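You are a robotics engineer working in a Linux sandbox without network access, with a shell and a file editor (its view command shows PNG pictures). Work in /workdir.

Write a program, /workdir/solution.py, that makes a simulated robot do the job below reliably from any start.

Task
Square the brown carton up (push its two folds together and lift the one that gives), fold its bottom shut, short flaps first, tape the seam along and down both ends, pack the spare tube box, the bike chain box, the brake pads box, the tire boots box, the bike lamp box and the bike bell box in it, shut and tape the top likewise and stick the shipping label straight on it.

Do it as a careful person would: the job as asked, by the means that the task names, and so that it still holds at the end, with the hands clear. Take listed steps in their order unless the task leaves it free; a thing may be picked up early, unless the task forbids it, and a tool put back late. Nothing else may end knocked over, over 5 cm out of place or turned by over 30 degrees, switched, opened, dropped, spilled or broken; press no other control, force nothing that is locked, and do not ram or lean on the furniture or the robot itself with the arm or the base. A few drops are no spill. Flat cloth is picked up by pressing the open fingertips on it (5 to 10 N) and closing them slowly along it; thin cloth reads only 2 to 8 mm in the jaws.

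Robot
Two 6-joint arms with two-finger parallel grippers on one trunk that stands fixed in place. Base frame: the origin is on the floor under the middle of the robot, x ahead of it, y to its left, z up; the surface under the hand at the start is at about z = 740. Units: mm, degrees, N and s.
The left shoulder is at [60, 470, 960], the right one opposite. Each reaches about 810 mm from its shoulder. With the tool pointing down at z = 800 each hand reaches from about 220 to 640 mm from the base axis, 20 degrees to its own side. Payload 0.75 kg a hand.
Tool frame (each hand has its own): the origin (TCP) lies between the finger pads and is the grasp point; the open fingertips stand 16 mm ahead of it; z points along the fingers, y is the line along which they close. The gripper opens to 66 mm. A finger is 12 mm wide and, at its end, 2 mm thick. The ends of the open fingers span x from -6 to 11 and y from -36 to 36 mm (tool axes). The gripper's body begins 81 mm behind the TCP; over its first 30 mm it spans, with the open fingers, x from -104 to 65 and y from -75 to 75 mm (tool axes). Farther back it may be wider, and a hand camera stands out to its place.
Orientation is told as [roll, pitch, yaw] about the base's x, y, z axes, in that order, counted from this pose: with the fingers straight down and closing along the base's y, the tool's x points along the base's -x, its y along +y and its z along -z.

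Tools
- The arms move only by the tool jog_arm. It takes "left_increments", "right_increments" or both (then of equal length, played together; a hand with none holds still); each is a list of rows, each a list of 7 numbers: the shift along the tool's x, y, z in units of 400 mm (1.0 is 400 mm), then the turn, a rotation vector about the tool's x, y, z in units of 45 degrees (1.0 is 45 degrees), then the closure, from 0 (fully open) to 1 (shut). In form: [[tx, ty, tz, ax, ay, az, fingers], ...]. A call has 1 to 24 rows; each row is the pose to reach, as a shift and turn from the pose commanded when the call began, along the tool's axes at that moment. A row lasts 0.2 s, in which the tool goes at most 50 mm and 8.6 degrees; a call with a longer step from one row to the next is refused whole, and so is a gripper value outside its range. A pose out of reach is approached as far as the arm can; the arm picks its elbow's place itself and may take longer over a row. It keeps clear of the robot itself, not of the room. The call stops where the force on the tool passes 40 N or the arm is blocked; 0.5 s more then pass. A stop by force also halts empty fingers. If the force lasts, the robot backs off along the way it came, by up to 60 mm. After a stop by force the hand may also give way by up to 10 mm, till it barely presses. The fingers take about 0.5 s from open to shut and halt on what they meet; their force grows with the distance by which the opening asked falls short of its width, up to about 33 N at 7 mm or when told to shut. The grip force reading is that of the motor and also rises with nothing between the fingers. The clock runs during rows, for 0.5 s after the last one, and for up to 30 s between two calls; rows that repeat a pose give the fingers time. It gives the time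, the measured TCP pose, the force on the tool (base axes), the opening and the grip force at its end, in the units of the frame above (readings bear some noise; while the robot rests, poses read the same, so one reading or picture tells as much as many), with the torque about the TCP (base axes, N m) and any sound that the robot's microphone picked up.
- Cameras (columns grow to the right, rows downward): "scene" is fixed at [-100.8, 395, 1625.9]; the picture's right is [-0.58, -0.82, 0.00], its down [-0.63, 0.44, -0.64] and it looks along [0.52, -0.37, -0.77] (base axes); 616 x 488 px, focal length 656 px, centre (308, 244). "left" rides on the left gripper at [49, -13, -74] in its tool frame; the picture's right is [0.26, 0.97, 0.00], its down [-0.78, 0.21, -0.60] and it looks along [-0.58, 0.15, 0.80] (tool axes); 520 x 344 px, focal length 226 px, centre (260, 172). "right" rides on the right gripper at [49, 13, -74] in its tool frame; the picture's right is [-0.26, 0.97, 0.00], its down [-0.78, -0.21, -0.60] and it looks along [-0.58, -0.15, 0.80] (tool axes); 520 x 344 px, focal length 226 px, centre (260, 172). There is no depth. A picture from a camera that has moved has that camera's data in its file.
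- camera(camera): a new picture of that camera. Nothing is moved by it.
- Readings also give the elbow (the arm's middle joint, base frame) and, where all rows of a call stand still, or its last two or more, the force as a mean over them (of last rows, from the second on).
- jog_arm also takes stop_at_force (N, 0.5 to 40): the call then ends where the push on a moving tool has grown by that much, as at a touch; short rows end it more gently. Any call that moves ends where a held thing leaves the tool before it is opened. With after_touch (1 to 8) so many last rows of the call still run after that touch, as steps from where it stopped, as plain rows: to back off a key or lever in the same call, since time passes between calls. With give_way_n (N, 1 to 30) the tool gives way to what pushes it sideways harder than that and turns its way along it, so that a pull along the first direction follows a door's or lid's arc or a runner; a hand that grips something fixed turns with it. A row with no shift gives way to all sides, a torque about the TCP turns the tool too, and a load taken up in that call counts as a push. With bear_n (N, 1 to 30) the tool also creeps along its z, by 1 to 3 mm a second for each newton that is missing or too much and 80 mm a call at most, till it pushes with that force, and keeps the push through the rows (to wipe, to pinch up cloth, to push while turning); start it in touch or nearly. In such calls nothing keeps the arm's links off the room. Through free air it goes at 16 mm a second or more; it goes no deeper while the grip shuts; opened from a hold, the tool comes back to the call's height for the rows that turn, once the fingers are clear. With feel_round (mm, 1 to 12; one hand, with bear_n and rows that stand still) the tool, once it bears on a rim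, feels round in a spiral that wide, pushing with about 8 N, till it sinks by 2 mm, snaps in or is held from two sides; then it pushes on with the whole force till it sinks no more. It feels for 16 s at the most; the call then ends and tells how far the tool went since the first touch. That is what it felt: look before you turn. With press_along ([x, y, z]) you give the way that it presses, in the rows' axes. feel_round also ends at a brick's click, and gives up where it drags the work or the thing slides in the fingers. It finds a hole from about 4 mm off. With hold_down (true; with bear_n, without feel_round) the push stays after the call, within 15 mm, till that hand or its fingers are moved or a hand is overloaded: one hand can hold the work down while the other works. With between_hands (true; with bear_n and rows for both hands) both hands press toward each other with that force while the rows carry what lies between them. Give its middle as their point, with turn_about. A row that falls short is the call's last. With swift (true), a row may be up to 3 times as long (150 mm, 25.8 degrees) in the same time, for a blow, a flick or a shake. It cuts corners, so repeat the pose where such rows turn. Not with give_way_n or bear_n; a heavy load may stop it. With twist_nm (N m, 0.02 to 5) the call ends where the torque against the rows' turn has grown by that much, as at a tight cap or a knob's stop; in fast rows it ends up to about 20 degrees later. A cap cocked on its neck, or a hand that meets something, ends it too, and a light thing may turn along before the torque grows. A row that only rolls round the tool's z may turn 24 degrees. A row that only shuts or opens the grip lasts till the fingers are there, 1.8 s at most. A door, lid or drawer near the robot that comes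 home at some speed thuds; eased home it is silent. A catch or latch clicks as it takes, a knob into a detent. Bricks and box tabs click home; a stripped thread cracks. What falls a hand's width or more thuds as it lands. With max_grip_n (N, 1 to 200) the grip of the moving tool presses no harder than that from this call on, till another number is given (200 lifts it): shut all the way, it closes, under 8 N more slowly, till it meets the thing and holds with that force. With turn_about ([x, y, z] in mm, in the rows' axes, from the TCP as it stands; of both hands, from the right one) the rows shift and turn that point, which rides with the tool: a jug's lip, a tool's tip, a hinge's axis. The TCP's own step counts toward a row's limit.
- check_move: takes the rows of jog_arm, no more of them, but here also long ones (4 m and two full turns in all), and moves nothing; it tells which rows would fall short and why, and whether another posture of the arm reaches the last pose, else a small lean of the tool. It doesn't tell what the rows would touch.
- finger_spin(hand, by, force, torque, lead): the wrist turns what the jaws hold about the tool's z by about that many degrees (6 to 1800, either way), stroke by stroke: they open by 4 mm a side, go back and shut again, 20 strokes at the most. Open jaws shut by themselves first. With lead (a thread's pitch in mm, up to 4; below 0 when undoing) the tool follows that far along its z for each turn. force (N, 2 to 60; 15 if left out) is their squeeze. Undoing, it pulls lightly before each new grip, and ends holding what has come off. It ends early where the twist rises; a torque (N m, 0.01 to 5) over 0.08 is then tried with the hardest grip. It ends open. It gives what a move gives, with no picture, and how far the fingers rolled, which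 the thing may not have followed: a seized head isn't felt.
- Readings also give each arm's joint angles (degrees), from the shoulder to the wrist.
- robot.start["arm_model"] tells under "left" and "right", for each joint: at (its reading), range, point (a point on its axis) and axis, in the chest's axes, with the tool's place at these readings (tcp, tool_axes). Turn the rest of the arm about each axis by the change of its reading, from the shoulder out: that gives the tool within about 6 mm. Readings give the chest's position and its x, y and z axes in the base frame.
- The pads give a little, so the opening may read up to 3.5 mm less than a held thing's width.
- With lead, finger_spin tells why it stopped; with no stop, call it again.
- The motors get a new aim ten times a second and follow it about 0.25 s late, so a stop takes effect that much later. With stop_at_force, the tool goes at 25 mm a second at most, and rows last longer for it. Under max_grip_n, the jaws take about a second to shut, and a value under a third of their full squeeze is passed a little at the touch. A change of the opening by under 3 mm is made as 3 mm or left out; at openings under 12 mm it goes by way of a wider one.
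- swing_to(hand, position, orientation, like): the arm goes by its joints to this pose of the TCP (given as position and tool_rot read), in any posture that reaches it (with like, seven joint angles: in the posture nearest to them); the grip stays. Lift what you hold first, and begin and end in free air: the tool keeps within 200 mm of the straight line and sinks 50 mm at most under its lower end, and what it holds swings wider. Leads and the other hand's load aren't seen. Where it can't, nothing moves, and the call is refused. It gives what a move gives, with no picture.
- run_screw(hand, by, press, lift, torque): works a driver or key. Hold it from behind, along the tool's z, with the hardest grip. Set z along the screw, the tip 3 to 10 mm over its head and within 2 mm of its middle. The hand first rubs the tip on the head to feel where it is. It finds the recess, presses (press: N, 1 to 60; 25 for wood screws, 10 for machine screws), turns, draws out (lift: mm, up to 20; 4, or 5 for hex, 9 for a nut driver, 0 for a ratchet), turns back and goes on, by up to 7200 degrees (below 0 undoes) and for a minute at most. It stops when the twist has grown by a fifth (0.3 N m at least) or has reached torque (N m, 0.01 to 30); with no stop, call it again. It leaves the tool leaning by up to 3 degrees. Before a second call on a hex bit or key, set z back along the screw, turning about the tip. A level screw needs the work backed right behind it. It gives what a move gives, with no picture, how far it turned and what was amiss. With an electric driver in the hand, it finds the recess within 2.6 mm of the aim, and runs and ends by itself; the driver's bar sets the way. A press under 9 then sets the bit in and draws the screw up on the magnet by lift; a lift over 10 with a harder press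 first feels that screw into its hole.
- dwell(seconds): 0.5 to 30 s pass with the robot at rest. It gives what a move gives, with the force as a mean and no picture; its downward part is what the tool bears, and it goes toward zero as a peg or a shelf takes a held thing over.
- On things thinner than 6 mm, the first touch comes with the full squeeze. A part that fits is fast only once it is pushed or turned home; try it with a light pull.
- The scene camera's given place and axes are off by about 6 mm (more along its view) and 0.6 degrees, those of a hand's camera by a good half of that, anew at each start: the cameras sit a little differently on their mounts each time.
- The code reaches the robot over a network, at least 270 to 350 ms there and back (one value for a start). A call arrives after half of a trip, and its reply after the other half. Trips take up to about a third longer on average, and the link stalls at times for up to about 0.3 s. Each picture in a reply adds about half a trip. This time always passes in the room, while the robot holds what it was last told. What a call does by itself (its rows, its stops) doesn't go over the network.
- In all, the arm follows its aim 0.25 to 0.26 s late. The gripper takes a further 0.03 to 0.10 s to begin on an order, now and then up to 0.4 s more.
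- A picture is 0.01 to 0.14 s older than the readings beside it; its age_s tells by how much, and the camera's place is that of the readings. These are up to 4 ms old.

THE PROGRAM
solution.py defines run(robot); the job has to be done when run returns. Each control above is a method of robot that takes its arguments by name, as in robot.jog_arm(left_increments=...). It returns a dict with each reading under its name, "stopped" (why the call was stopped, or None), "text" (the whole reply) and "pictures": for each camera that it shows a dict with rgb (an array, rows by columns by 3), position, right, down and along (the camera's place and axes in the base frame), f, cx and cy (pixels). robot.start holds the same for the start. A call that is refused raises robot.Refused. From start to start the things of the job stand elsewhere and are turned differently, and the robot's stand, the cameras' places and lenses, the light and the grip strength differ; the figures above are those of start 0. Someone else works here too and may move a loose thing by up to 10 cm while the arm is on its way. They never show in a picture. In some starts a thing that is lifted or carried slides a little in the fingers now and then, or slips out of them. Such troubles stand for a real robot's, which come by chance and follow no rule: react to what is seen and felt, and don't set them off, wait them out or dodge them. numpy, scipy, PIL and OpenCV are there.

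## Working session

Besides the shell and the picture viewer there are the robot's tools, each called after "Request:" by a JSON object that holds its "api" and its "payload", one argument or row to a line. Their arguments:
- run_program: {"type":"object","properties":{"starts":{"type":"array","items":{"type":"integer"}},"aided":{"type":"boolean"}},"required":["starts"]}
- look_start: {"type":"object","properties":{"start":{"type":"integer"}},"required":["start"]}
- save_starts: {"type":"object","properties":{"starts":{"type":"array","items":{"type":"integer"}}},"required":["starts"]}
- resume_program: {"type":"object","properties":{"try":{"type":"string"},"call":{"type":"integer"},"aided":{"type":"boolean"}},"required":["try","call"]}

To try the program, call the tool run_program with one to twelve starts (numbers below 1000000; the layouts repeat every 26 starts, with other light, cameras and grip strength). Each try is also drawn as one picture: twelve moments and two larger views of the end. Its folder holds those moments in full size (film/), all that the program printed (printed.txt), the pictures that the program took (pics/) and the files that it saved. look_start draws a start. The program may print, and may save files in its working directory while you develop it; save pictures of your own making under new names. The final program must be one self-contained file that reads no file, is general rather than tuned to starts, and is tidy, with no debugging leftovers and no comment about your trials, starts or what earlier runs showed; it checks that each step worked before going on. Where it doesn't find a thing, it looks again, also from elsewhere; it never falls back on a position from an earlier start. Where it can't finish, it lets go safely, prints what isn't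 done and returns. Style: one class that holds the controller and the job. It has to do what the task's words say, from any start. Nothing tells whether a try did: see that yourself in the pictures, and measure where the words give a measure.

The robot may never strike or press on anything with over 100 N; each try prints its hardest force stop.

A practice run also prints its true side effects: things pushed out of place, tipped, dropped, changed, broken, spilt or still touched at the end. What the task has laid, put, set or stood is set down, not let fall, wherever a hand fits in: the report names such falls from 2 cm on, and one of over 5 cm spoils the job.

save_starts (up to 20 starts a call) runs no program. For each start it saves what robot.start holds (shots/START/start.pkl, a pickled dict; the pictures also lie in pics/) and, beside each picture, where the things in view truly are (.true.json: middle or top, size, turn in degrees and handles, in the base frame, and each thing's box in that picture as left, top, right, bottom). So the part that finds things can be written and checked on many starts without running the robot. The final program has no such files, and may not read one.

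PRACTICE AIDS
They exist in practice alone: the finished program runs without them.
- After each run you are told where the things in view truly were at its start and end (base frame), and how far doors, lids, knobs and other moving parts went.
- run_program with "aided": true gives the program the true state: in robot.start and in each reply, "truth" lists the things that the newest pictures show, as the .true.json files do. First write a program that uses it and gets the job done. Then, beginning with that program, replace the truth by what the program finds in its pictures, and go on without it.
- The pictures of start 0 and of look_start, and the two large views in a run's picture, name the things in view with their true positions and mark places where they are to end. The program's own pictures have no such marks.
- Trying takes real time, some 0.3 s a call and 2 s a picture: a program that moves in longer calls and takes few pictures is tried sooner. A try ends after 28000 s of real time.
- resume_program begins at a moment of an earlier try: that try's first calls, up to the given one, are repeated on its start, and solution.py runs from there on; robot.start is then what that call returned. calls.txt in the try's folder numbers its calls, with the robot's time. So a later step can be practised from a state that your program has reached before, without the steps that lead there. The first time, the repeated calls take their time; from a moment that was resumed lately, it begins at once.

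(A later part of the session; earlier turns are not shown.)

```bash
cd /workdir && (timeout 560 python3 mock2.py 8 7 3 20 > o1.txt 2>&1 & timeout 560 python3 mock2.py 5 9 12 21 > o2.txt 2>&1; wait); cat o1.txt o2.txt | cut -c1-700 | head -30
```

```text
8 113s 749 calls |squa ma 19/19 pu 19/19 |stan ca 11/9 |shut @400,-36,0=4 fo 4/10 ca 19/19 @400,-115,47=19 fo 19/19 |tape @400,-115,47=8 |turn ca 19/19 @400,-13,0=11 ca 11/11 ca 7/8 |spre ca 19/10 @400,25,-50=15 sp 15/19 |pack 19/15 |pack 6/9 |pack 19/8 |pack 19/20 |pack 19/20 |pack 20/20 |shut ca 19/19 @400,0,-25=14 fo 19/14 ca 19/7 @376,25,-52=14 fo 19/14 |tape ca 7/11 @376,-105,49=12 |lay @376,-105,49=16 |pres
7 156s 863 calls |squa ma 19/15 pu 19/19 |stan ca 10/9 |shut @468,-36,-10=0 fo 0/9 ca 19/19 @460,-115,52=19 fo 19/20 |tape ca 19/19 @433,-150,41=9 |turn ca 19/19 @488,10,0=6 ca 8/6 ca 8/11 |spre ca 16/16 @434,50,-49=1 sp 16/10 |pack NEAR 3/0 19/15 |pack 20/19 |pack NEAR 14/12 20/8 |pack 13/12 |pack 20/20 |pack 20/20 |shut ca 17/19 @458,0,-25=15 fo 19/15 ca 14/19 ca 11/19 ca 6/19 @467,0,-56=11 fo 19/11 |tape ca 11/16 @437,-120,43=4 |lay ca 14/19 @468,-40,0=19 |pres
3 90s 712 calls |squa ma 20/19 pu 19/19 |stan ca 10/12 |shut @423,-36,0=4 fo 4/10 ca 19/19 @409,-115,47=19 fo 19/19 |tape @409,-115,47=12 |turn ca 18/19 @443,-35,0=8 ca 9/8 ca 9/10 |spre ca 19/18 @394,0,-45=5 sp 15/19 |pack NEAR 18/19 11/15 |pack 16/9 |pack 20/8 |pack 19/19 |pack 19/20 |pack 20/20 |shut @394,0,-45=9 fo 9/9 @394,0,-45=11 fo 16/11 |tape ca 11/11 @404,-150,44=15 |lay ca 19/19 @423,-40,0=19 |pres
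20 76s 743 calls |squa ma 19/19 pu 19/19 |stan ca 11/9 |shut @400,-36,0=4 fo 4/10 ca 19/19 @400,-115,47=19 fo 19/19 |tape @400,-115,47=12 |turn ca 19/19 @420,10,0=12 ca 12/12 ca 7/10 |spre ca 19/11 @376,0,-50=15 sp 15/19 |pack 19/15 |pack 8/9 |pack 20/8 |pack 19/20 |pack 19/20 |pack 20/20 |shut ca 19/18 @400,0,-25=17 fo 19/17 ca 19/14 @400,0,-52=19 fo 19/19 |tape ca 12/18 @400,-135,47=14 |lay ca 19/19 @400,-40,0=19 |pres
5 90s 745 calls |squa ma 19/20 pu 19/19 |stan ca 9/12 |shut @400,-36,0=4 fo 4/10 ca 19/19 @400,-115,47=19 fo 19/19 |tape @400,-115,47=12 |turn ca 19/19 @420,-35,0=11 ca 12/11 ca 7/8 |spre ca 19/8 @376,0,-45=14 sp 15/19 |pack 19/15 |pack 11/9 |pack 16/8 |pack 18/20 |pack 19/20 |pack 19/16 |shut @376,0,-45=9 fo 19/9 ca 19/19 @400,25,-52=19 fo 19/19 |tape ca 15/18 @400,-135,47=14 |lay ca 19/19 @400,-40,0=19 |pres
9 83s 737 calls |squa ma 19/19 pu 19/19 |stan ca 7/11 |shut @400,-36,0=4 fo 4/10 ca 19/19 @400,-115,47=19 fo 19/19 |tape @400,-115,47=12 |turn ca 19/19 @420,-13,0=13 ca 13/14 ca 7/10 |spre ca 19/13 @376,0,-50=15 sp 15/19 |pack 19/15 |pack 18/19 |pack 20/8 |pack 19/20 |pack 19/20 |pack 19/16 |shut @376,0,-50=8 fo 9/8 ca 9/19 @400,0,-52=19 fo 19/19 |tape ca 9/18 @400,-135,47=14 |lay ca 15/19 @400,-40,0=19 |pres
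12 99s 746 calls |squa ma 19/19 pu 19/19 |stan ca 9/15 |shut @418,-36,-5=4 fo 4/10 ca 19/19 @404,-115,47=19 fo 19/19 |tape @404,-115,47=12 |turn ca 19/19 @438,-13,0=12 ca 12/12 ca 9/11 |spre ca 18/17 @396,0,-50=3 sp 15/19 |pack 13/17 |pack 14/19 |pack NEAR 15/4 17/8 |pack 19/20 |pack 20/20 |pack 20/20 |shut ca 19/19 @408,0,-25=19 fo 19/19 ca 16/19 @410,0,-52=18 fo 19/18 |tape ca 13/18 @404,-135,46=13 |lay ca 19/19 @418,-40,0=19 |pres
21 83s 728 calls |squa ma 20/20 pu 19/19 |stan ca 12/10 |shut @400,-36,-5=4 fo 4/10 ca 19/19 @400,-115,47=19 fo 19/19 |tape @400,-115,47=12 |turn ca 19/19 @420,-13,0=13 ca 13/14 ca 7/8 |spre ca 19/18 @383,-3,-38=8 sp 9/8 |pack 19/15 |pack 9/9 |pack 20/8 |pack 19/20 |pack 19/20 |pack 19/20 |shut @383,-3,-38=11 fo 19/11 ca 9/19 @400,0,-52=19 fo 19/19 |tape ca 11/17 @400,-135,47=14 |lay ca 10/19 @400,-40,0=19 |pres
```

```bash
cd /workdir && sed -n 420,600p src/p0_head.py; cat src/p1_ctl.py
```

```text
    return pose(roller - R @ ROLLER, R)


def gun_blocks(gun):
    roll = [block(gun @ pose([35.5, 10, -2], rz(angle)), [0, 0, 0], [102, 54, 54]) for angle in (0, 60, 120)]
    return [block(gun, [-88, -16.5, 0], [130, 22, 32]), block(gun, [120, -32, -2], [68, 62, 54]), *roll]


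HELD = inv(gun_grip(50, GRIP_X - 2, GRIP_Z - 4))


class Packer:
    """The controller of both arms, their eyes, and the job."""

    def __init__(self, robot):
        self.robot = robot
        self.reading = robot.start
        self.sounds = []
        self.arms = {h: SimpleNamespace(offset=np.zeros(6), q=self.joints(h), sent=self.read_pose(h), play=np.zeros(6),
                                        grip=0.0, push=np.zeros(3), contact=TIP, load=None, cargo=None, adrift=False,
                                        balked=[]) for h in HANDS}
        plinths = [block(pose([60, y, 872], rz(45 * i)), [0, 0, 0], [184, 76, 80]) for y in (470, -470) for i in range(4)]
        self.things = {'table': [block(np.eye(4), [500, 0, TABLE - 50], [2000, 2000, 100])],
                       'platform': [block(np.eye(4), [0, 0, 735], [350, 1200, 204]), *plinths]}
        self.mounts, self.casts = {camera: np.zeros(6) for camera in (*HANDS, 'scene')}, {}
        self.boxes, self.packed = {}, {}
        self.flat = self.carton = self.doubt = self.label = self.pinch = None
        self.gun = self.gun_home = self.held = self.rack = self.edge = self.station = None
        self.opened, self.skew, self.depth, self.flaps = 0, 0, WALL + FLAP, np.zeros(4)

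    # ---------------------------------------------------------------------------------------------- controller

    def call(self, name, **arguments):
        reply = getattr(self.robot, name)(**arguments)
        if 'left_position' in reply:
            self.reading = reply
        if reply.get('heard'):
            self.sounds.append(str(reply['heard']))
        return reply

    def heard(self, sound):
        return ' '.join(self.sounds).count(sound)

    def wait(self, seconds):
        self.call('dwell', seconds=seconds)

    def joints(self, hand):
        return np.delete(self.reading[hand + '_joint angles'], 2)

    def read_pose(self, hand):
        R = Rotation.from_euler('xyz', self.reading[hand + '_tool_rot'], degrees=True).as_matrix()
        return pose(self.reading[hand + '_position'], R @ DOWN)

    def gap(self, hand):
        return self.reading[hand + '_finger_gap']

    def where(self, hand):
        """Where the tool truly is."""
        q = self.joints(hand)
        return forward(hand, q + self.arms[hand].offset) @ inv(forward(hand, q)) @ self.read_pose(hand)

    def aim(self, hand):
        """Where the tool is meant to be."""
        return forward(hand, self.arms[hand].q)

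    def lag(self, hand):
        return (self.aim(hand) - self.where(hand))[:3, 3]

    def order(self, hand, q, play, push):
        """The joint angles to ask for, so that the soft arm comes to q and pushes with that force."""
        arm = self.arms[hand]
        forces = [(push, arm.contact)] + ([(9.81 * arm.load[0] * Z, arm.load[1])] if arm.load else [])
        return q - arm.offset - SAG * own_weight(hand, q) + PLAY * play + YIELD * torques(hand, q, forces)

    def firmest(self, hand, direction):
        """The hardest push in that direction that does not take the arm's command too far from where the arm is."""
        loose, pushing = (forward(hand, self.order(hand, self.arms[hand].q, 0, force * direction)) for force in (0, 1))
        return 70 / norm((pushing - loose)[:3, 3])

    def go(self, paths=None, speed=30, rate=6, push=None, grip=None, rows=1, hold=0, **options):
        """Moves the hands together along their paths, at most speed mm and rate degrees a row.

        push gives the force that a hand is to reach on the way, grip its closure. A stop raises an error.
        """
        paths = {h: list(p) if isinstance(p, list) else [p] for h, p in (paths or {}).items()}
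        push, grip = push or {}, grip or {}
        for hand in (*push, *grip):
            paths.setdefault(hand, [self.aim(hand)])
        legs = max(map(len, paths.values()))
        paths = {h: [self.aim(h)] + p + p[-1:] * (legs - len(p)) for h, p in paths.items()}
        poses = {h: [] for h in paths}
        for i in range(legs):
            ends = [p[i:i + 2] for p in paths.values()]
            n = max(rows, *(stretch(A, B, speed, rate) for A, B in ends))
            for hand, (A, B) in zip(paths, ends):
                poses[hand] += between(A, B, n)
        self.follow({h: trace(h, p, self.arms[h].q) for h, p in poses.items()}, push, grip, hold, options)

    def set_grip(self, closure, *hands):
        """Opens or shuts empty fingers."""
        grip = {hand: closure for hand in hands or HANDS if self.arms[hand].grip != closure}
        if grip:
            self.go(grip=grip, hold=3)

    def bend(self, hand, q, speed=25):
        """Goes straight in the joints to q, easing in and out, at about speed mm a row."""
        start = self.arms[hand].q
        shares = (1 - np.cos(np.linspace(0, np.pi, math.ceil(sweep(q - start) / speed) + 3)[1:])) / 2
        self.follow({hand: start + np.outer(shares, q - start)}, {}, {}, 0, {})

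    def follow(self, angles, push, grip, hold, options):
        """Takes the arms through these joint angles, in rows that are short enough."""
        steps = {h: self.steps(h, a, push.get(h), hold) for h, a in angles.items()}
        for i in reversed(range(max(map(len, steps.values())))):
            ends = {h: (s[i - 1][0] if i else self.arms[h].sent, s[i][0]) for h, s in steps.items()}
            n = max(stretch(A, B, 45, 8) for A, B in ends.values())
            for hand, some in steps.items():
                some[i:i + 1] = [(T, *some[i][1:]) for T in between(*ends[hand], n)]
        for hand, closure in grip.items():
            self.arms[hand].grip = closure
        while any(steps.values()):
            self.send({h: s[:24] for h, s in steps.items()}, options)
            steps = {h: s[24:] for h, s in steps.items()}

    def steps(self, hand, angles, push, hold):
        """For each row: the pose to ask for, the posture that is meant, the joints' play and the push."""
        arm = self.arms[hand]
        if angles is None or spare_range(angles - arm.offset) < min(1, spare_range(arm.q - arm.offset)) - 0.5:
            raise RuntimeError(f'the {hand} arm cannot follow its path')
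        change = 0 if push is None else push - arm.push
        steps, last, play = [], arm.q, arm.play
        for i, q in enumerate(angles):
            last, play = q, np.clip(play + (q - last) / 0.25, -1, 1)
            force = arm.push + change * (i + 1) / len(angles)
            steps.append((forward(hand, self.order(hand, q, play, force)), q, play, force))
        return steps + steps[-1:] * hold

    def send(self, steps, options):
        """Plays the rows of one call."""
        increments = {}
        for hand, some in steps.items():
            arm = self.arms[hand]
            moves = [inv(arm.sent) @ step[0] for step in some]
            increments[hand + '_increments'] = [
                [*map(float, M[:3, 3] / 400), *map(float, rotvec(M[:3, :3]) / 45), float(arm.grip)] for M in moves]
        reply = self.call('jog_arm', **increments, **options)
        for hand, some in steps.items():
            arm = self.arms[hand]
            arm.sent, arm.q, arm.play, arm.push = some[-1]
        balking = [hand for hand in steps if any(hand in key and 'out of reach' in key for key in reply)]
        for hand in balking:
            self.arms[hand].balked.append(self.read_pose(hand))
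        if reply['stopped'] or balking:
            short = max(norm(self.lag(hand)) for hand in steps)
            for hand in steps:
                self.halted(hand)
            if reply['stopped'] or short > 10:
                raise RuntimeError(f"a move was cut short ({reply['stopped'] or 'out of reach'})")

    def halted(self, hand):
        """After a stop, the arm's command is only guessed from its posture, until a swing sets it anew."""
        arm = self.arms[hand]
        arm.q, arm.play, arm.push, arm.adrift = self.joints(hand) + arm.offset, np.zeros(6), np.zeros(3), True
        arm.sent = forward(hand, self.order(hand, arm.q, arm.play, arm.push))

    def swing(self, hand, q):
        """Goes straight in the joints to q in short swings; unlike rows, these can pass a straight wrist."""
        arm = self.arms[hand]
        arm.play, arm.push = np.clip(arm.play + (q - arm.q) / 0.25, -1, 1), np.zeros(3)
        for goal in np.linspace(arm.q, q, int(sweep(q - arm.q) / 90) + 2)[1:]:
            asked = self.order(hand, goal, arm.play, arm.push)
            T = forward(hand, asked)
            angles = Rotation.from_matrix(T[:3, :3] @ DOWN).as_euler('xyz', degrees=True)
            try:
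                reply = self.call('swing_to', hand=hand, position=T[:3, 3].tolist(), orientation=angles.tolist(),
                                  like=np.insert(asked, 2, 0).tolist())
            except self.robot.Refused:
                self.bend(hand, goal, 8)
                continue
            arm.sent, arm.q, arm.adrift = T, goal, False
            if reply['stopped']:
                self.halted(hand)
                raise RuntimeError(f"a swing was cut short ({reply['stopped']})")

    # ------------------------------------------------------------------------------------------------ planning

    def world(self, *without):
        return [b for name, blocks in self.things.items() if name not in without for b in blocks]

    def other_arm(self, hand):
        other = HANDS[hand == 'left']
        held = gun_blocks(self.aim(other) @ self.held) if other == 'right' and self.held is not None else []
        return arm_blocks(other, self.arms[other].q) + held

    def room(self, hand, q, blocks, gap=0, bare=0):
        """How far the hand, its cargo and the forearm keep from the blocks."""
        T, points, _ = chain(hand, q)
        shape, cargo = hand_shape(hand, gap, bare), self.arms[hand].cargo
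        if cargo is not None:
            shape = np.vstack([shape, cargo])
        return min(distance(place(T, shape), around(T, blocks)), distance(np.linspace(points[2], points[3], 8), blocks) - 32)

    def leeway(self, hand, q, gap):
        """How much nearer the robot, going by its readings, lets the hand come to its body; little where it has balked."""
        T = forward(hand, q - self.arms[hand].offset)
        clear = distance(place(T, hand_shape(hand, gap, 0)), around(T, self.things['platform'])) - 5
        return min(clear, 1) if any(alike(T, balked, 30, 8) for balked in self.arms[hand].balked) else clear

    def plan(self, hand, ways, blocks, gap=0, bare=25, enough=20, least=0):
        """Of the ways ({key: path}) the one with most ease and room: its key, path, first posture and score."""
        arm, options = self.arms[hand], []
        for key, path in ways.items():
            poses = dense(path)
            for q in inverse(hand, path[0]):
                angles = trace(hand, poses, q)
                spare = least if angles is None else ease(angles - arm.offset)
                if spare > least:
                    options.append((min(spare, enough) + spare / 50 - np.abs(angles[0] - arm.q).sum() / 300, key, angles))
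        best = None
        for bound, key, angles in sorted(options, key=lambda option: -option[0]):
            if best and bound < best.score:
                break
            score = bound
            for q in angles[::-1]:
                score = min(score, 1.5 * min(self.room(hand, q, blocks, gap, bare), self.leeway(hand, q, gap)) + bound / 50)
                if score < (best.score if best else least - 3):
                    break
            else:
                best = SimpleNamespace(key=key, path=ways[key], q=angles[0], score=score)
        if not best:
            raise RuntimeError(f'the {hand} arm finds no free way')
        return best

    def route(self, hand, start, goal):
        """Postures between which the arm can swing straight from start to goal, well clear of all things."""
        blocks, gap = self.world() + self.other_arm(hand), 10 * round(self.gap(hand) / 10)
        ends = [(p, self.room(hand, p, blocks, gap)) for p in (start, goal)]
        chance = np.random.default_rng(0)

        @functools.lru_cache(None)
        def free(a, b, wanted):
            line = np.linspace(a, b, math.ceil(sweep(np.subtract(b, a)) / 35) + 2)
            return outreach(line) > min(0, outreach([start, goal]) - 10) and all(
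                self.room(hand, p, blocks, gap) > min(wanted, *(room - 3 + sweep(p - q) / 12 for q, room in ends)) for p in line)

        def exits(q, wanted):
            back = -forward(hand, q)[:3, 2]
            firsts = [[q]] + [[q, nudged(hand, q, by)] for by in (90 * Z, 70 * back, 50 * (back + Z))]
            changes = [[-out, -by, -by / 4, 0, 0, 0] for by, out in ((12, 0), (25, 0), (25, 20), (40, 0), (50, 30))]
            changes += list(chance.normal([-5, -25, -5, 0, 0, 0], [20, 15, 15, 30, 30, 30], (6, 6)))
            ways = firsts + [way + [way[-1] + change] for way in firsts for change in changes]
            ways = [[tuple(np.clip(p, RANGE[:, 0] + 8, RANGE[:, 1] - 8)) if i else tuple(p) for i, p in enumerate(way)]
                    for way in ways]
            return [way for way in ways if all(free(a, b, wanted) for a, b in zip(way, way[1:]))]

        for wanted in (25, 12, 12, 6, 6):
            if free(tuple(start), tuple(goal), wanted):
                return [goal]
            routes = [out + back[::-1] for out, back in itertools.product(exits(start, wanted), exits(goal, wanted))]
            for stops in sorted(routes, key=lambda r: sum(map(sweep, np.diff(r, axis=0))) + 60 * len(r))[:600]:
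                if all(free(a, b, wanted) for a, b in zip(stops, stops[1:])):
                    return np.array(stops[1:])
        raise RuntimeError(f'the {hand} arm finds no way through the air')

    def travel(self, hand, q):
        """Brings the arm through free air to the posture q."""
        arm = self.arms[hand]
        if sweep(q - arm.q) < 1:
            return
        for stop in self.route(hand, arm.q, q):
            line = np.linspace(arm.q, stop, 60)
            for straight, part in itertools.groupby(line, lambda p: abs(p[4] - arm.offset[4]) < 10):
                (self.swing if straight else self.bend)(hand, list(part)[-1])
        if arm.adrift:
            self.swing(hand, q)

    def park(self, *hands):
        """Takes the hands aside, where they watch the middle of the table, and opens them if they are empty."""
        for hand in hands or HANDS:
            self.travel(hand, WATCH)
            if self.arms[hand].cargo is None:
                self.set_grip(0, hand)

    def face(self, hand, point, sights, far):
        """A shot of a point along one of the lines of sight, past the hand's open fingers."""
        gaze, ways = axes([-0.33, 0.09 * SIDE[hand], 0.94], X), {}
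        for (i, sight), roll in itertools.product(enumerate(sights), range(0, 360, 20)):
            R = axes(sight, X + 0.01 * Y) @ rz(roll) @ gaze.T
            ways[i, roll] = [pose(point - far * unit(sight) - R @ [49, -13 * SIDE[hand], -74], R)]
        plan = self.plan(hand, ways, self.world() + self.other_arm(hand), 66, 0, enough=30, least=8)
        self.set_grip(0, hand)
        self.travel(hand, plan.q)
        return self.shoot(hand)

    def both(self, plans):
        """Brings both hands to the start of their plans; where one is in the other's way, it goes first."""
        for order in (HANDS, HANDS[::-1]):
            first, second = order
            if self.room(first, plans[first].q, self.other_arm(first)) > 30:
                break
        else:
            self.park(second)
        self.travel(first, plans[first].q)
        self.travel(second, plans[second].q)
```

Request:
{"api": "run_program", "payload": {
  "starts": [156,157,158,161,163,165,166,167,169,171,174,178]
}}

```text
start 156: the program ran to its end; ended at 2604 s after 967 calls; force stops 0; side effects: none; picture: runs/089_start156/film.png
truly, at the start (base frame, mm): brown carton middle [420.0, -2.0, 742.0], turned -95.0 degrees; spare tube box middle [580.0, 362.0, 760.0], turned 8.0 degrees; brown carton inside top [375.0, 2.0, 823.0], turned -95.0 degrees; bike chain box middle [567.0, 252.0, 752.0], turned 6.0 degrees; brake pads box middle [394.0, 343.0, 751.0], turned -19.0 degrees; tire boots box middle [421.0, 217.0, 751.0], turned -2.0 degrees; bike lamp box middle [387.0, 424.0, 757.0], turned -95.0 degrees; bike bell box middle [303.0, 253.0, 759.0], turned -113.0 degrees; shipping label middle [506.0, -536.0, 815.0], turned -88.0 degrees; brown carton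 front bottom flap middle [329.0, 7.0, 742.0], turned to 0.0 degrees (shut 90.0, open 0.0); brown carton left bottom flap middle [336.0, 41.0, 748.0], turned to 0.0 degrees (shut 90.0, open 0.0); brown carton left wall middle [423.0, 33.0, 748.0], turned to 2.0 degrees (shut 90.0, open 0.0); brown carton back bottom flap middle [314.0, -152.0, 751.0], turned to 0.0 degrees (shut 90.0, open 0.0); brown carton back wall middle [405.0, -161.0, 751.0], turned to 178.0 degrees (shut 90.0, open 0.0); brown carton front top flap middle [511.0, -10.0, 742.0], turned to 0.0 degrees (shut 90.0, open 0.0); brown carton left top flap middle [510.0, 25.0, 748.0], turned to 0.0 degrees (shut 90.0, open 0.0)
truly, at the end (base frame, mm): brown carton middle [318.0, -51.0, 792.0], turned 94.0 degrees; shipping label middle [360.0, -47.0, 845.0], turned 4.0 degrees; brown carton left top flap middle [404.0, -120.0, 839.0], turned to 90.0 degrees (shut 90.0, open 0.0); red tape gun middle [468.0, -384.0, 769.0], turned 0.0 degrees; brown carton left wall middle [408.0, -160.0, 792.0], turned to 88.4 degrees (shut 90.0, open 0.0); brown carton front top flap middle [359.0, -48.0, 843.0], turned to 90.3 degrees (shut 90.0, open 0.0); label feeder middle [532.0, -535.0, 777.0], turned -88.0 degrees; brown carton back top flap middle [441.0, -39.0, 843.0], turned to 90.1 degrees (shut 90.0, open 0.0)
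truly, parts that move: brown carton front bottom flap turns from 90 (shut) to 0 (open) degrees: 0 at the start, 0 to 90.6 on the way, 90 at the end; brown carton left bottom flap turns from 90 (shut) to 0 (open) degrees: 0 at the start, 0 to 159.3 on the way, 90 at the end; brown carton left wall turns from 90 (shut) to 0 (open) degrees: 2 at the start, 2 to 135 on the way, 88.4 at the end; brown carton back bottom flap turns from 90 (shut) to 0 (open) degrees: 0 at the start, -1.5 to 90.6 on the way, 90.3 at the end; brown carton back wall turns from 90 (shut) to 0 (open) degrees: 178 at the start, 45 to 178 on the way, 91.6 at the end; brown carton front top flap turns from 90 (shut) to 0 (open) degrees: 0 at the start, -75.3 to 90.3 on the way, 90.3 at the end; brown carton left top flap turns from 90 (shut) to 0 (open) degrees: 0 at the start, 0 to 146 on the way, 90 at the end; brown carton back top flap turns from 90 (shut) to 0 (open) degrees: 0 at the start, -77.6 to 90.3 on the way, 90.1 at the end
The carton is packed, taped and labelled.

start 157: the program ran to its end; ended at 2799 s after 1010 calls; force stops 0; side effects: none; picture: runs/089_start157/film.png
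truly, at the start (base frame, mm): spare tube box middle [579.0, 356.0, 760.0], turned -11.0 degrees; brown carton inside top [344.0, 41.0, 823.0], turned -106.0 degrees; bike chain box middle [540.0, 231.0, 752.0], turned 12.0 degrees; brake pads box middle [439.0, 336.0, 751.0], turned 14.0 degrees; tire boots box middle [422.0, 253.0, 751.0], turned -17.0 degrees; bike lamp box middle [343.0, 391.0, 757.0], turned -71.0 degrees; bike bell box middle [278.0, 233.0, 759.0], turned -109.0 degrees; shipping label middle [459.0, -548.0, 815.0], turned -89.0 degrees; brown carton back bottom flap middle [256.0, -100.0, 751.0], turned to 0.0 degrees (shut 90.0, open 0.0); brown carton back wall middle [344.0, -125.0, 751.0], turned to 178.0 degrees (shut 90.0, open 0.0); brown carton front bottom flap middle [299.0, 54.0, 742.0], turned to 0.0 degrees (shut 90.0, open 0.0); brown carton left bottom flap middle [312.0, 87.0, 748.0], turned to 0.0 degrees (shut 90.0, open 0.0); brown carton left wall middle [396.0, 63.0, 748.0], turned to 2.0 degrees (shut 90.0, open 0.0); brown carton back top flap middle [432.0, -149.0, 751.0], turned to 0.0 degrees (shut 90.0, open 0.0); brown carton front top flap middle [475.0, 5.0, 742.0], turned to 0.0 degrees (shut 90.0, open 0.0); brown carton left top flap middle [481.0, 39.0, 748.0], turned to 0.0 degrees (shut 90.0, open 0.0)
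truly, at the end (base frame, mm): brown carton middle [344.0, -183.0, 792.0], turned 137.0 degrees; shipping label middle [372.0, -150.0, 845.0], turned 48.0 degrees; brown carton front top flap middle [371.0, -153.0, 843.0], turned to 90.3 degrees (shut 90.0, open 0.0); red tape gun middle [415.0, -369.0, 769.0], turned 9.0 degrees; brown carton left top flap middle [453.0, -174.0, 839.0], turned to 90.0 degrees (shut 90.0, open 0.0); brown carton left wall middle [483.0, -201.0, 792.0], turned to 88.4 degrees (shut 90.0, open 0.0); brown carton right top flap middle [343.0, -69.0, 839.0], turned to 90.2 degrees (shut 90.0, open 0.0); brown carton back top flap middle [424.0, -90.0, 843.0], turned to 90.1 degrees (shut 90.0, open 0.0); label feeder middle [485.0, -548.0, 777.0], turned -89.0 degrees
truly, parts that move: brown carton back bottom flap turns from 90 (shut) to 0 (open) degrees: 0 at the start, -2.2 to 90.6 on the way, 90.3 at the end; brown carton back wall turns from 90 (shut) to 0 (open) degrees: 178 at the start, 45 to 178 on the way, 91.6 at the end; brown carton front bottom flap turns from 90 (shut) to 0 (open) degrees: 0 at the start, -0.5 to 90.6 on the way, 90 at the end; brown carton left bottom flap turns from 90 (shut) to 0 (open) degrees: 0 at the start, 0 to 160.1 on the way, 89.7 at the end; brown carton left wall turns from 90 (shut) to 0 (open) degrees: 2 at the start, 2 to 135 on the way, 88.4 at the end; brown carton back top flap turns from 90 (shut) to 0 (open) degrees: 0 at the start, -77.9 to 90.3 on the way, 90.1 at the end; brown carton front top flap turns from 90 (shut) to 0 (open) degrees: 0 at the start, -77.1 to 90.3 on the way, 90.3 at the end; brown carton left top flap turns from 90 (shut) to 0 (open) degrees: 0 at the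 start, 0 to 146 on the way, 90 at the end
The carton is packed, taped and labelled.

start 158: the program ran to its end; ended at 2660 s after 1002 calls; force stops 0; side effects: none; picture: runs/089_start158/film.png
truly, at the start (base frame, mm): brown carton middle [499.0, 24.0, 742.0], turned -86.0 degrees; spare tube box middle [568.0, 375.0, 760.0], turned 6.0 degrees; brown carton inside top [454.0, 21.0, 823.0], turned -86.0 degrees; bike chain box middle [515.0, 221.0, 752.0], turned -5.0 degrees; brake pads box middle [411.0, 313.0, 751.0], turned -2.0 degrees; tire boots box middle [411.0, 242.0, 751.0], turned 4.0 degrees; bike lamp box middle [323.0, 349.0, 757.0], turned -101.0 degrees; bike bell box middle [319.0, 261.0, 759.0], turned -88.0 degrees; shipping label middle [473.0, -516.0, 815.0], turned -128.0 degrees; brown carton back bottom flap middle [418.0, -142.0, 751.0], turned to 0.0 degrees (shut 90.0, open 0.0); brown carton front bottom flap middle [408.0, 18.0, 742.0], turned to 0.0 degrees (shut 90.0, open 0.0); brown carton left bottom flap middle [409.0, 53.0, 748.0], turned to 0.0 degrees (shut 90.0, open 0.0); brown carton back wall middle [510.0, -135.0, 751.0], turned to 178.0 degrees (shut 90.0, open 0.0); brown carton left wall middle [496.0, 59.0, 748.0], turned to 2.0 degrees (shut 90.0, open 0.0); brown carton back top flap middle [601.0, -129.0, 751.0], turned to 0.0 degrees (shut 90.0, open 0.0); brown carton left top flap middle [584.0, 65.0, 748.0], turned to 0.0 degrees (shut 90.0, open 0.0)
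truly, at the end (base frame, mm): brown carton middle [316.0, -50.0, 792.0], turned 91.0 degrees; shipping label middle [358.0, -48.0, 845.0], turned 1.0 degrees; brown carton left top flap middle [398.0, -122.0, 839.0], turned to 90.0 degrees (shut 90.0, open 0.0); brown carton left wall middle [401.0, -163.0, 792.0], turned to 88.1 degrees (shut 90.0, open 0.0); red tape gun middle [484.0, -329.0, 769.0], turned 22.0 degrees; label feeder middle [494.0, -532.0, 777.0], turned -128.0 degrees; brown carton front top flap middle [357.0, -50.0, 843.0], turned to 90.3 degrees (shut 90.0, open 0.0); brown carton right top flap middle [398.0, 30.0, 839.0], turned to 90.3 degrees (shut 90.0, open 0.0); brown carton right wall middle [396.0, 71.0, 792.0], turned to 88.1 degrees (shut 90.0, open 0.0)
truly, parts that move: brown carton back bottom flap turns from 90 (shut) to 0 (open) degrees: 0 at the start, -1.6 to 90.6 on the way, 90 at the end; brown carton front bottom flap turns from 90 (shut) to 0 (open) degrees: 0 at the start, 0 to 90.5 on the way, 90 at the end; brown carton left bottom flap turns from 90 (shut) to 0 (open) degrees: 0 at the start, 0 to 159.2 on the way, 89.7 at the end; brown carton back wall turns from 90 (shut) to 0 (open) degrees: 178 at the start, 45 to 178 on the way, 91.9 at the end; brown carton left wall turns from 90 (shut) to 0 (open) degrees: 2 at the start, 2 to 135 on the way, 88.1 at the end; brown carton back top flap turns from 90 (shut) to 0 (open) degrees: 0 at the start, -78.2 to 90.3 on the way, 90.2 at the end; brown carton left top flap turns from 90 (shut) to 0 (open) degrees: 0 at the start, 0 to 146 on the way, 90 at the end; brown carton front top flap turns from 90 (shut) to 0 (open) degrees: 0 at the start, -76.3 to 90.3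 on the way, 90.3 at the end
The carton is packed, taped and labelled.

start 161: the program ran to its end; ended at 2850 s after 1078 calls; force stops 0; side effects: none; picture: runs/089_start161/film.png
truly, at the start (base frame, mm): spare tube box middle [463.0, 436.0, 760.0], turned 7.0 degrees; brown carton inside top [315.0, 30.0, 823.0], turned -63.0 degrees; bike chain box middle [518.0, 245.0, 752.0], turned 15.0 degrees; brake pads box middle [506.0, 358.0, 751.0], turned 1.0 degrees; tire boots box middle [409.0, 240.0, 751.0], turned -10.0 degrees; bike lamp box middle [343.0, 334.0, 757.0], turned -110.0 degrees; bike bell box middle [272.0, 249.0, 759.0], turned -94.0 degrees; shipping label middle [551.0, -533.0, 815.0], turned -85.0 degrees; brown carton left top flap middle [417.0, 120.0, 748.0], turned to 0.0 degrees (shut 90.0, open 0.0); brown carton left bottom flap middle [261.0, 42.0, 748.0], turned to 0.0 degrees (shut 90.0, open 0.0); brown carton front bottom flap middle [273.0, 9.0, 742.0], turned to 0.0 degrees (shut 90.0, open 0.0); brown carton front top flap middle [437.0, 91.0, 742.0], turned to 0.0 degrees (shut 90.0, open 0.0); brown carton left wall middle [339.0, 81.0, 748.0], turned to 2.0 degrees (shut 90.0, open 0.0); brown carton back bottom flap middle [345.0, -134.0, 751.0], turned to 0.0 degrees (shut 90.0, open 0.0); brown carton back wall middle [426.0, -93.0, 751.0], turned to 178.0 degrees (shut 90.0, open 0.0); brown carton back top flap middle [508.0, -52.0, 751.0], turned to 0.0 degrees (shut 90.0, open 0.0)
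truly, at the end (base frame, mm): brown carton middle [321.0, -51.0, 792.0], turned 90.0 degrees; shipping label middle [361.0, -47.0, 845.0], turned 1.0 degrees; brown carton left top flap middle [402.0, -124.0, 839.0], turned to 90.0 degrees (shut 90.0, open 0.0); brown carton left wall middle [403.0, -164.0, 792.0], turned to 87.7 degrees (shut 90.0, open 0.0); red tape gun middle [473.0, -340.0, 769.0], turned 17.0 degrees; brown carton front top flap middle [362.0, -51.0, 843.0], turned to 90.3 degrees (shut 90.0, open 0.0); brown carton right top flap middle [404.0, 29.0, 839.0], turned to 90.2 degrees (shut 90.0, open 0.0); brown carton right wall middle [403.0, 69.0, 792.0], turned to 87.7 degrees (shut 90.0, open 0.0)
truly, parts that move: brown carton left top flap turns from 90 (shut) to 0 (open) degrees: 0 at the start, 0 to 146 on the way, 90 at the end; brown carton left bottom flap turns from 90 (shut) to 0 (open) degrees: 0 at the start, 0 to 159.1 on the way, 89.7 at the end; brown carton front bottom flap turns from 90 (shut) to 0 (open) degrees: 0 at the start, -1.2 to 90.5 on the way, 90.2 at the end; brown carton front top flap turns from 90 (shut) to 0 (open) degrees: 0 at the start, -76.3 to 90.3 on the way, 90.3 at the end; brown carton left wall turns from 90 (shut) to 0 (open) degrees: 2 at the start, 2 to 135 on the way, 87.7 at the end; brown carton back bottom flap turns from 90 (shut) to 0 (open) degrees: 0 at the start, -4.1 to 90.6 on the way, 90 at the end; brown carton back wall turns from 90 (shut) to 0 (open) degrees: 178 at the start, 45 to 178 on the way, 92.3 at the end; brown carton back top flap turns from 90 (shut) to 0 (open) degrees: 0 at the start, -78.3 to 90.3 on the way, 90.1 at the end
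The carton is packed, taped and labelled.

start 163: the program ran to its end; ended at 3647 s after 1325 calls; force stops 0; side effects: none; picture: runs/089_start163/film.png
truly, at the start (base frame, mm): brown carton middle [476.0, 81.0, 742.0], turned -81.0 degrees; spare tube box middle [702.0, 389.0, 760.0], turned 3.0 degrees; brown carton inside top [432.0, 74.0, 823.0], turned -81.0 degrees; bike chain box middle [704.0, 274.0, 752.0], turned 30.0 degrees; brake pads box middle [566.0, 392.0, 751.0], turned 22.0 degrees; tire boots box middle [584.0, 293.0, 751.0], turned -14.0 degrees; bike lamp box middle [430.0, 423.0, 757.0], turned -66.0 degrees; bike bell box middle [446.0, 257.0, 759.0], turned -80.0 degrees; shipping label middle [732.0, -473.0, 815.0], turned -87.0 degrees; brown carton back bottom flap middle [410.0, -91.0, 751.0], turned to 0.0 degrees (shut 90.0, open 0.0); brown carton front bottom flap middle [386.0, 67.0, 742.0], turned to 0.0 degrees (shut 90.0, open 0.0); brown carton left bottom flap middle [384.0, 103.0, 748.0], turned to 0.0 degrees (shut 90.0, open 0.0); brown carton back wall middle [500.0, -77.0, 751.0], turned to 178.0 degrees (shut 90.0, open 0.0); brown carton left wall middle [471.0, 116.0, 748.0], turned to 2.0 degrees (shut 90.0, open 0.0); brown carton back top flap middle [590.0, -63.0, 751.0], turned to 0.0 degrees (shut 90.0, open 0.0); brown carton front top flap middle [566.0, 95.0, 742.0], turned to 0.0 degrees (shut 90.0, open 0.0)
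truly, at the end (base frame, mm): brown carton middle [381.0, -49.0, 792.0], turned 92.0 degrees; shipping label middle [423.0, -43.0, 845.0], turned 2.0 degrees; brown carton left top flap middle [464.0, -119.0, 839.0], turned to 90.0 degrees (shut 90.0, open 0.0); brown carton left wall middle [467.0, -160.0, 792.0], turned to 87.6 degrees (shut 90.0, open 0.0); brown carton front top flap middle [422.0, -48.0, 843.0], turned to 90.3 degrees (shut 90.0, open 0.0)
truly, parts that move: brown carton back bottom flap turns from 90 (shut) to 0 (open) degrees: 0 at the start, -0.9 to 90.7 on the way, 90.3 at the end; brown carton front bottom flap turns from 90 (shut) to 0 (open) degrees: 0 at the start, -0.8 to 90.7 on the way, 90 at the end; brown carton left bottom flap turns from 90 (shut) to 0 (open) degrees: 0 at the start, 0 to 164.7 on the way, 89.9 at the end; brown carton back wall turns from 90 (shut) to 0 (open) degrees: 178 at the start, 45 to 178 on the way, 92.4 at the end; brown carton left wall turns from 90 (shut) to 0 (open) degrees: 2 at the start, 2 to 135 on the way, 87.6 at the end; brown carton back top flap turns from 90 (shut) to 0 (open) degrees: 0 at the start, -78.9 to 90.3 on the way, 90.1 at the end; brown carton front top flap turns from 90 (shut) to 0 (open) degrees: 0 at the start, -76.3 to 90.3 on the way, 90.3 at the end; brown carton left top flap turns from 90 (shut) to 0 (open) degrees: 0 at the start, 0 to 146.1 on the way, 90 at the end
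Trouble in the step "tape the top": the tape has not run off the roll all the way
The carton is packed, taped and labelled.

start 165: the program ran to its end; ended at 2788 s after 1048 calls; force stops 0; side effects: none; picture: runs/089_start165/film.png
truly, at the start (base frame, mm): spare tube box middle [522.0, 356.0, 760.0], turned 6.0 degrees; brown carton inside top [406.0, 12.0, 823.0], turned -123.0 degrees; bike chain box middle [562.0, 236.0, 752.0], turned 34.0 degrees; brake pads box middle [403.0, 330.0, 751.0], turned 2.0 degrees; tire boots box middle [411.0, 250.0, 751.0], turned -9.0 degrees; bike lamp box middle [298.0, 396.0, 757.0], turned -66.0 degrees; bike bell box middle [303.0, 236.0, 759.0], turned -125.0 degrees; shipping label middle [566.0, -507.0, 815.0], turned -101.0 degrees; brown carton back bottom flap middle [279.0, -95.0, 751.0], turned to 0.0 degrees (shut 90.0, open 0.0); brown carton back wall middle [355.0, -146.0, 751.0], turned to 178.0 degrees (shut 90.0, open 0.0); brown carton front bottom flap middle [367.0, 38.0, 742.0], turned to 0.0 degrees (shut 90.0, open 0.0); brown carton left bottom flap middle [390.0, 65.0, 748.0], turned to 0.0 degrees (shut 90.0, open 0.0); brown carton left wall middle [463.0, 17.0, 748.0], turned to 2.0 degrees (shut 90.0, open 0.0); brown carton back top flap middle [431.0, -196.0, 751.0], turned to 0.0 degrees (shut 90.0, open 0.0); brown carton front top flap middle [520.0, -63.0, 742.0], turned to 0.0 degrees (shut 90.0, open 0.0); brown carton left top flap middle [536.0, -31.0, 748.0], turned to 0.0 degrees (shut 90.0, open 0.0)
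truly, at the end (base frame, mm): brown carton middle [317.0, -47.0, 792.0], turned 91.0 degrees; shipping label middle [357.0, -41.0, 845.0], turned 2.0 degrees; brown carton left top flap middle [399.0, -119.0, 839.0], turned to 90.0 degrees (shut 90.0, open 0.0); brown carton left wall middle [401.0, -160.0, 792.0], turned to 88.1 degrees (shut 90.0, open 0.0); red tape gun middle [479.0, -346.0, 769.0], turned 6.0 degrees; brown carton front top flap middle [357.0, -46.0, 843.0], turned to 90.3 degrees (shut 90.0, open 0.0); brown carton right wall middle [396.0, 74.0, 792.0], turned to 88.1 degrees (shut 90.0, open 0.0); brown carton right top flap middle [398.0, 33.0, 839.0], turned to 90.0 degrees (shut 90.0, open 0.0)
truly, parts that move: brown carton back bottom flap turns from 90 (shut) to 0 (open) degrees: 0 at the start, -1.5 to 90.6 on the way, 90.3 at the end; brown carton back wall turns from 90 (shut) to 0 (open) degrees: 178 at the start, 45 to 178 on the way, 91.9 at the end; brown carton front bottom flap turns from 90 (shut) to 0 (open) degrees: 0 at the start, 0 to 90.5 on the way, 90.2 at the end; brown carton left bottom flap turns from 90 (shut) to 0 (open) degrees: 0 at the start, 0 to 158 on the way, 89.7 at the end; brown carton left wall turns from 90 (shut) to 0 (open) degrees: 2 at the start, 2 to 135 on the way, 88.1 at the end; brown carton back top flap turns from 90 (shut) to 0 (open) degrees: 0 at the start, -78.8 to 90.3 on the way, 90.1 at the end; brown carton front top flap turns from 90 (shut) to 0 (open) degrees: 0 at the start, -76.7 to 90.3 on the way, 90.3 at the end; brown carton left top flap turns from 90 (shut) to 0 (open) degrees: 0 at the start, 0 to 146.1 on the way, 90 at the end
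The carton is packed, taped and labelled.

start 166: the program ran to its end; ended at 2607 s after 980 calls; force stops 0; side effects: none; picture: runs/089_start166/film.png
truly, at the start (base frame, mm): brown carton middle [363.0, 75.0, 742.0], turned -83.0 degrees; spare tube box middle [675.0, 351.0, 760.0], turned 12.0 degrees; brown carton inside top [319.0, 69.0, 823.0], turned -83.0 degrees; bike chain box middle [582.0, 258.0, 752.0], turned -8.0 degrees; brake pads box middle [448.0, 385.0, 751.0], turned 32.0 degrees; tire boots box middle [471.0, 273.0, 751.0], turned -11.0 degrees; bike lamp box middle [348.0, 388.0, 757.0], turned -105.0 degrees; bike bell box middle [363.0, 246.0, 759.0], turned -101.0 degrees; shipping label middle [549.0, -493.0, 815.0], turned -67.0 degrees; brown carton back bottom flap middle [292.0, -95.0, 751.0], turned to 0.0 degrees (shut 90.0, open 0.0); brown carton front bottom flap middle [272.0, 63.0, 742.0], turned to 0.0 degrees (shut 90.0, open 0.0); brown carton left bottom flap middle [272.0, 99.0, 748.0], turned to 0.0 degrees (shut 90.0, open 0.0); brown carton back wall middle [383.0, -84.0, 751.0], turned to 178.0 degrees (shut 90.0, open 0.0); brown carton left wall middle [359.0, 109.0, 748.0], turned to 2.0 degrees (shut 90.0, open 0.0); brown carton back top flap middle [473.0, -73.0, 751.0], turned to 0.0 degrees (shut 90.0, open 0.0); brown carton front top flap middle [454.0, 86.0, 742.0], turned to 0.0 degrees (shut 90.0, open 0.0)
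truly, at the end (base frame, mm): brown carton middle [324.0, -173.0, 792.0], turned 142.0 degrees; shipping label middle [351.0, -138.0, 845.0], turned 54.0 degrees; brown carton front top flap middle [348.0, -141.0, 843.0], turned to 90.3 degrees (shut 90.0, open 0.0); brown carton left top flap middle [430.0, -154.0, 839.0], turned to 90.0 degrees (shut 90.0, open 0.0); brown carton left wall middle [464.0, -177.0, 792.0], turned to 87.6 degrees (shut 90.0, open 0.0); brown carton back top flap middle [393.0, -72.0, 843.0], turned to 90.2 degrees (shut 90.0, open 0.0); brown carton right top flap middle [311.0, -59.0, 839.0], turned to 90.3 degrees (shut 90.0, open 0.0); red tape gun middle [519.0, -313.0, 769.0], turned 2.0 degrees; label feeder middle [572.0, -483.0, 777.0], turned -67.0 degrees
truly, parts that move: brown carton back bottom flap turns from 90 (shut) to 0 (open) degrees: 0 at the start, -1.6 to 90.5 on the way, 90 at the end; brown carton front bottom flap turns from 90 (shut) to 0 (open) degrees: 0 at the start, -1.3 to 90.6 on the way, 90.2 at the end; brown carton left bottom flap turns from 90 (shut) to 0 (open) degrees: 0 at the start, 0 to 164.6 on the way, 89.7 at the end; brown carton back wall turns from 90 (shut) to 0 (open) degrees: 178 at the start, 45 to 178 on the way, 92.4 at the end; brown carton left wall turns from 90 (shut) to 0 (open) degrees: 2 at the start, 2 to 135 on the way, 87.6 at the end; brown carton back top flap turns from 90 (shut) to 0 (open) degrees: 0 at the start, -78.1 to 90.3 on the way, 90.2 at the end; brown carton front top flap turns from 90 (shut) to 0 (open) degrees: 0 at the start, -76.5 to 90.3 on the way, 90.3 at the end; brown carton right bottom flap turns from 90 (shut) to 0 (open) degrees: -0 at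 the start, -0 to 160.6 on the way, 89.7 at the end
The carton is packed, taped and labelled.

start 167: the program ran to its end; ended at 3176 s after 1157 calls; force stops 0; side effects: none; picture: runs/089_start167/film.png
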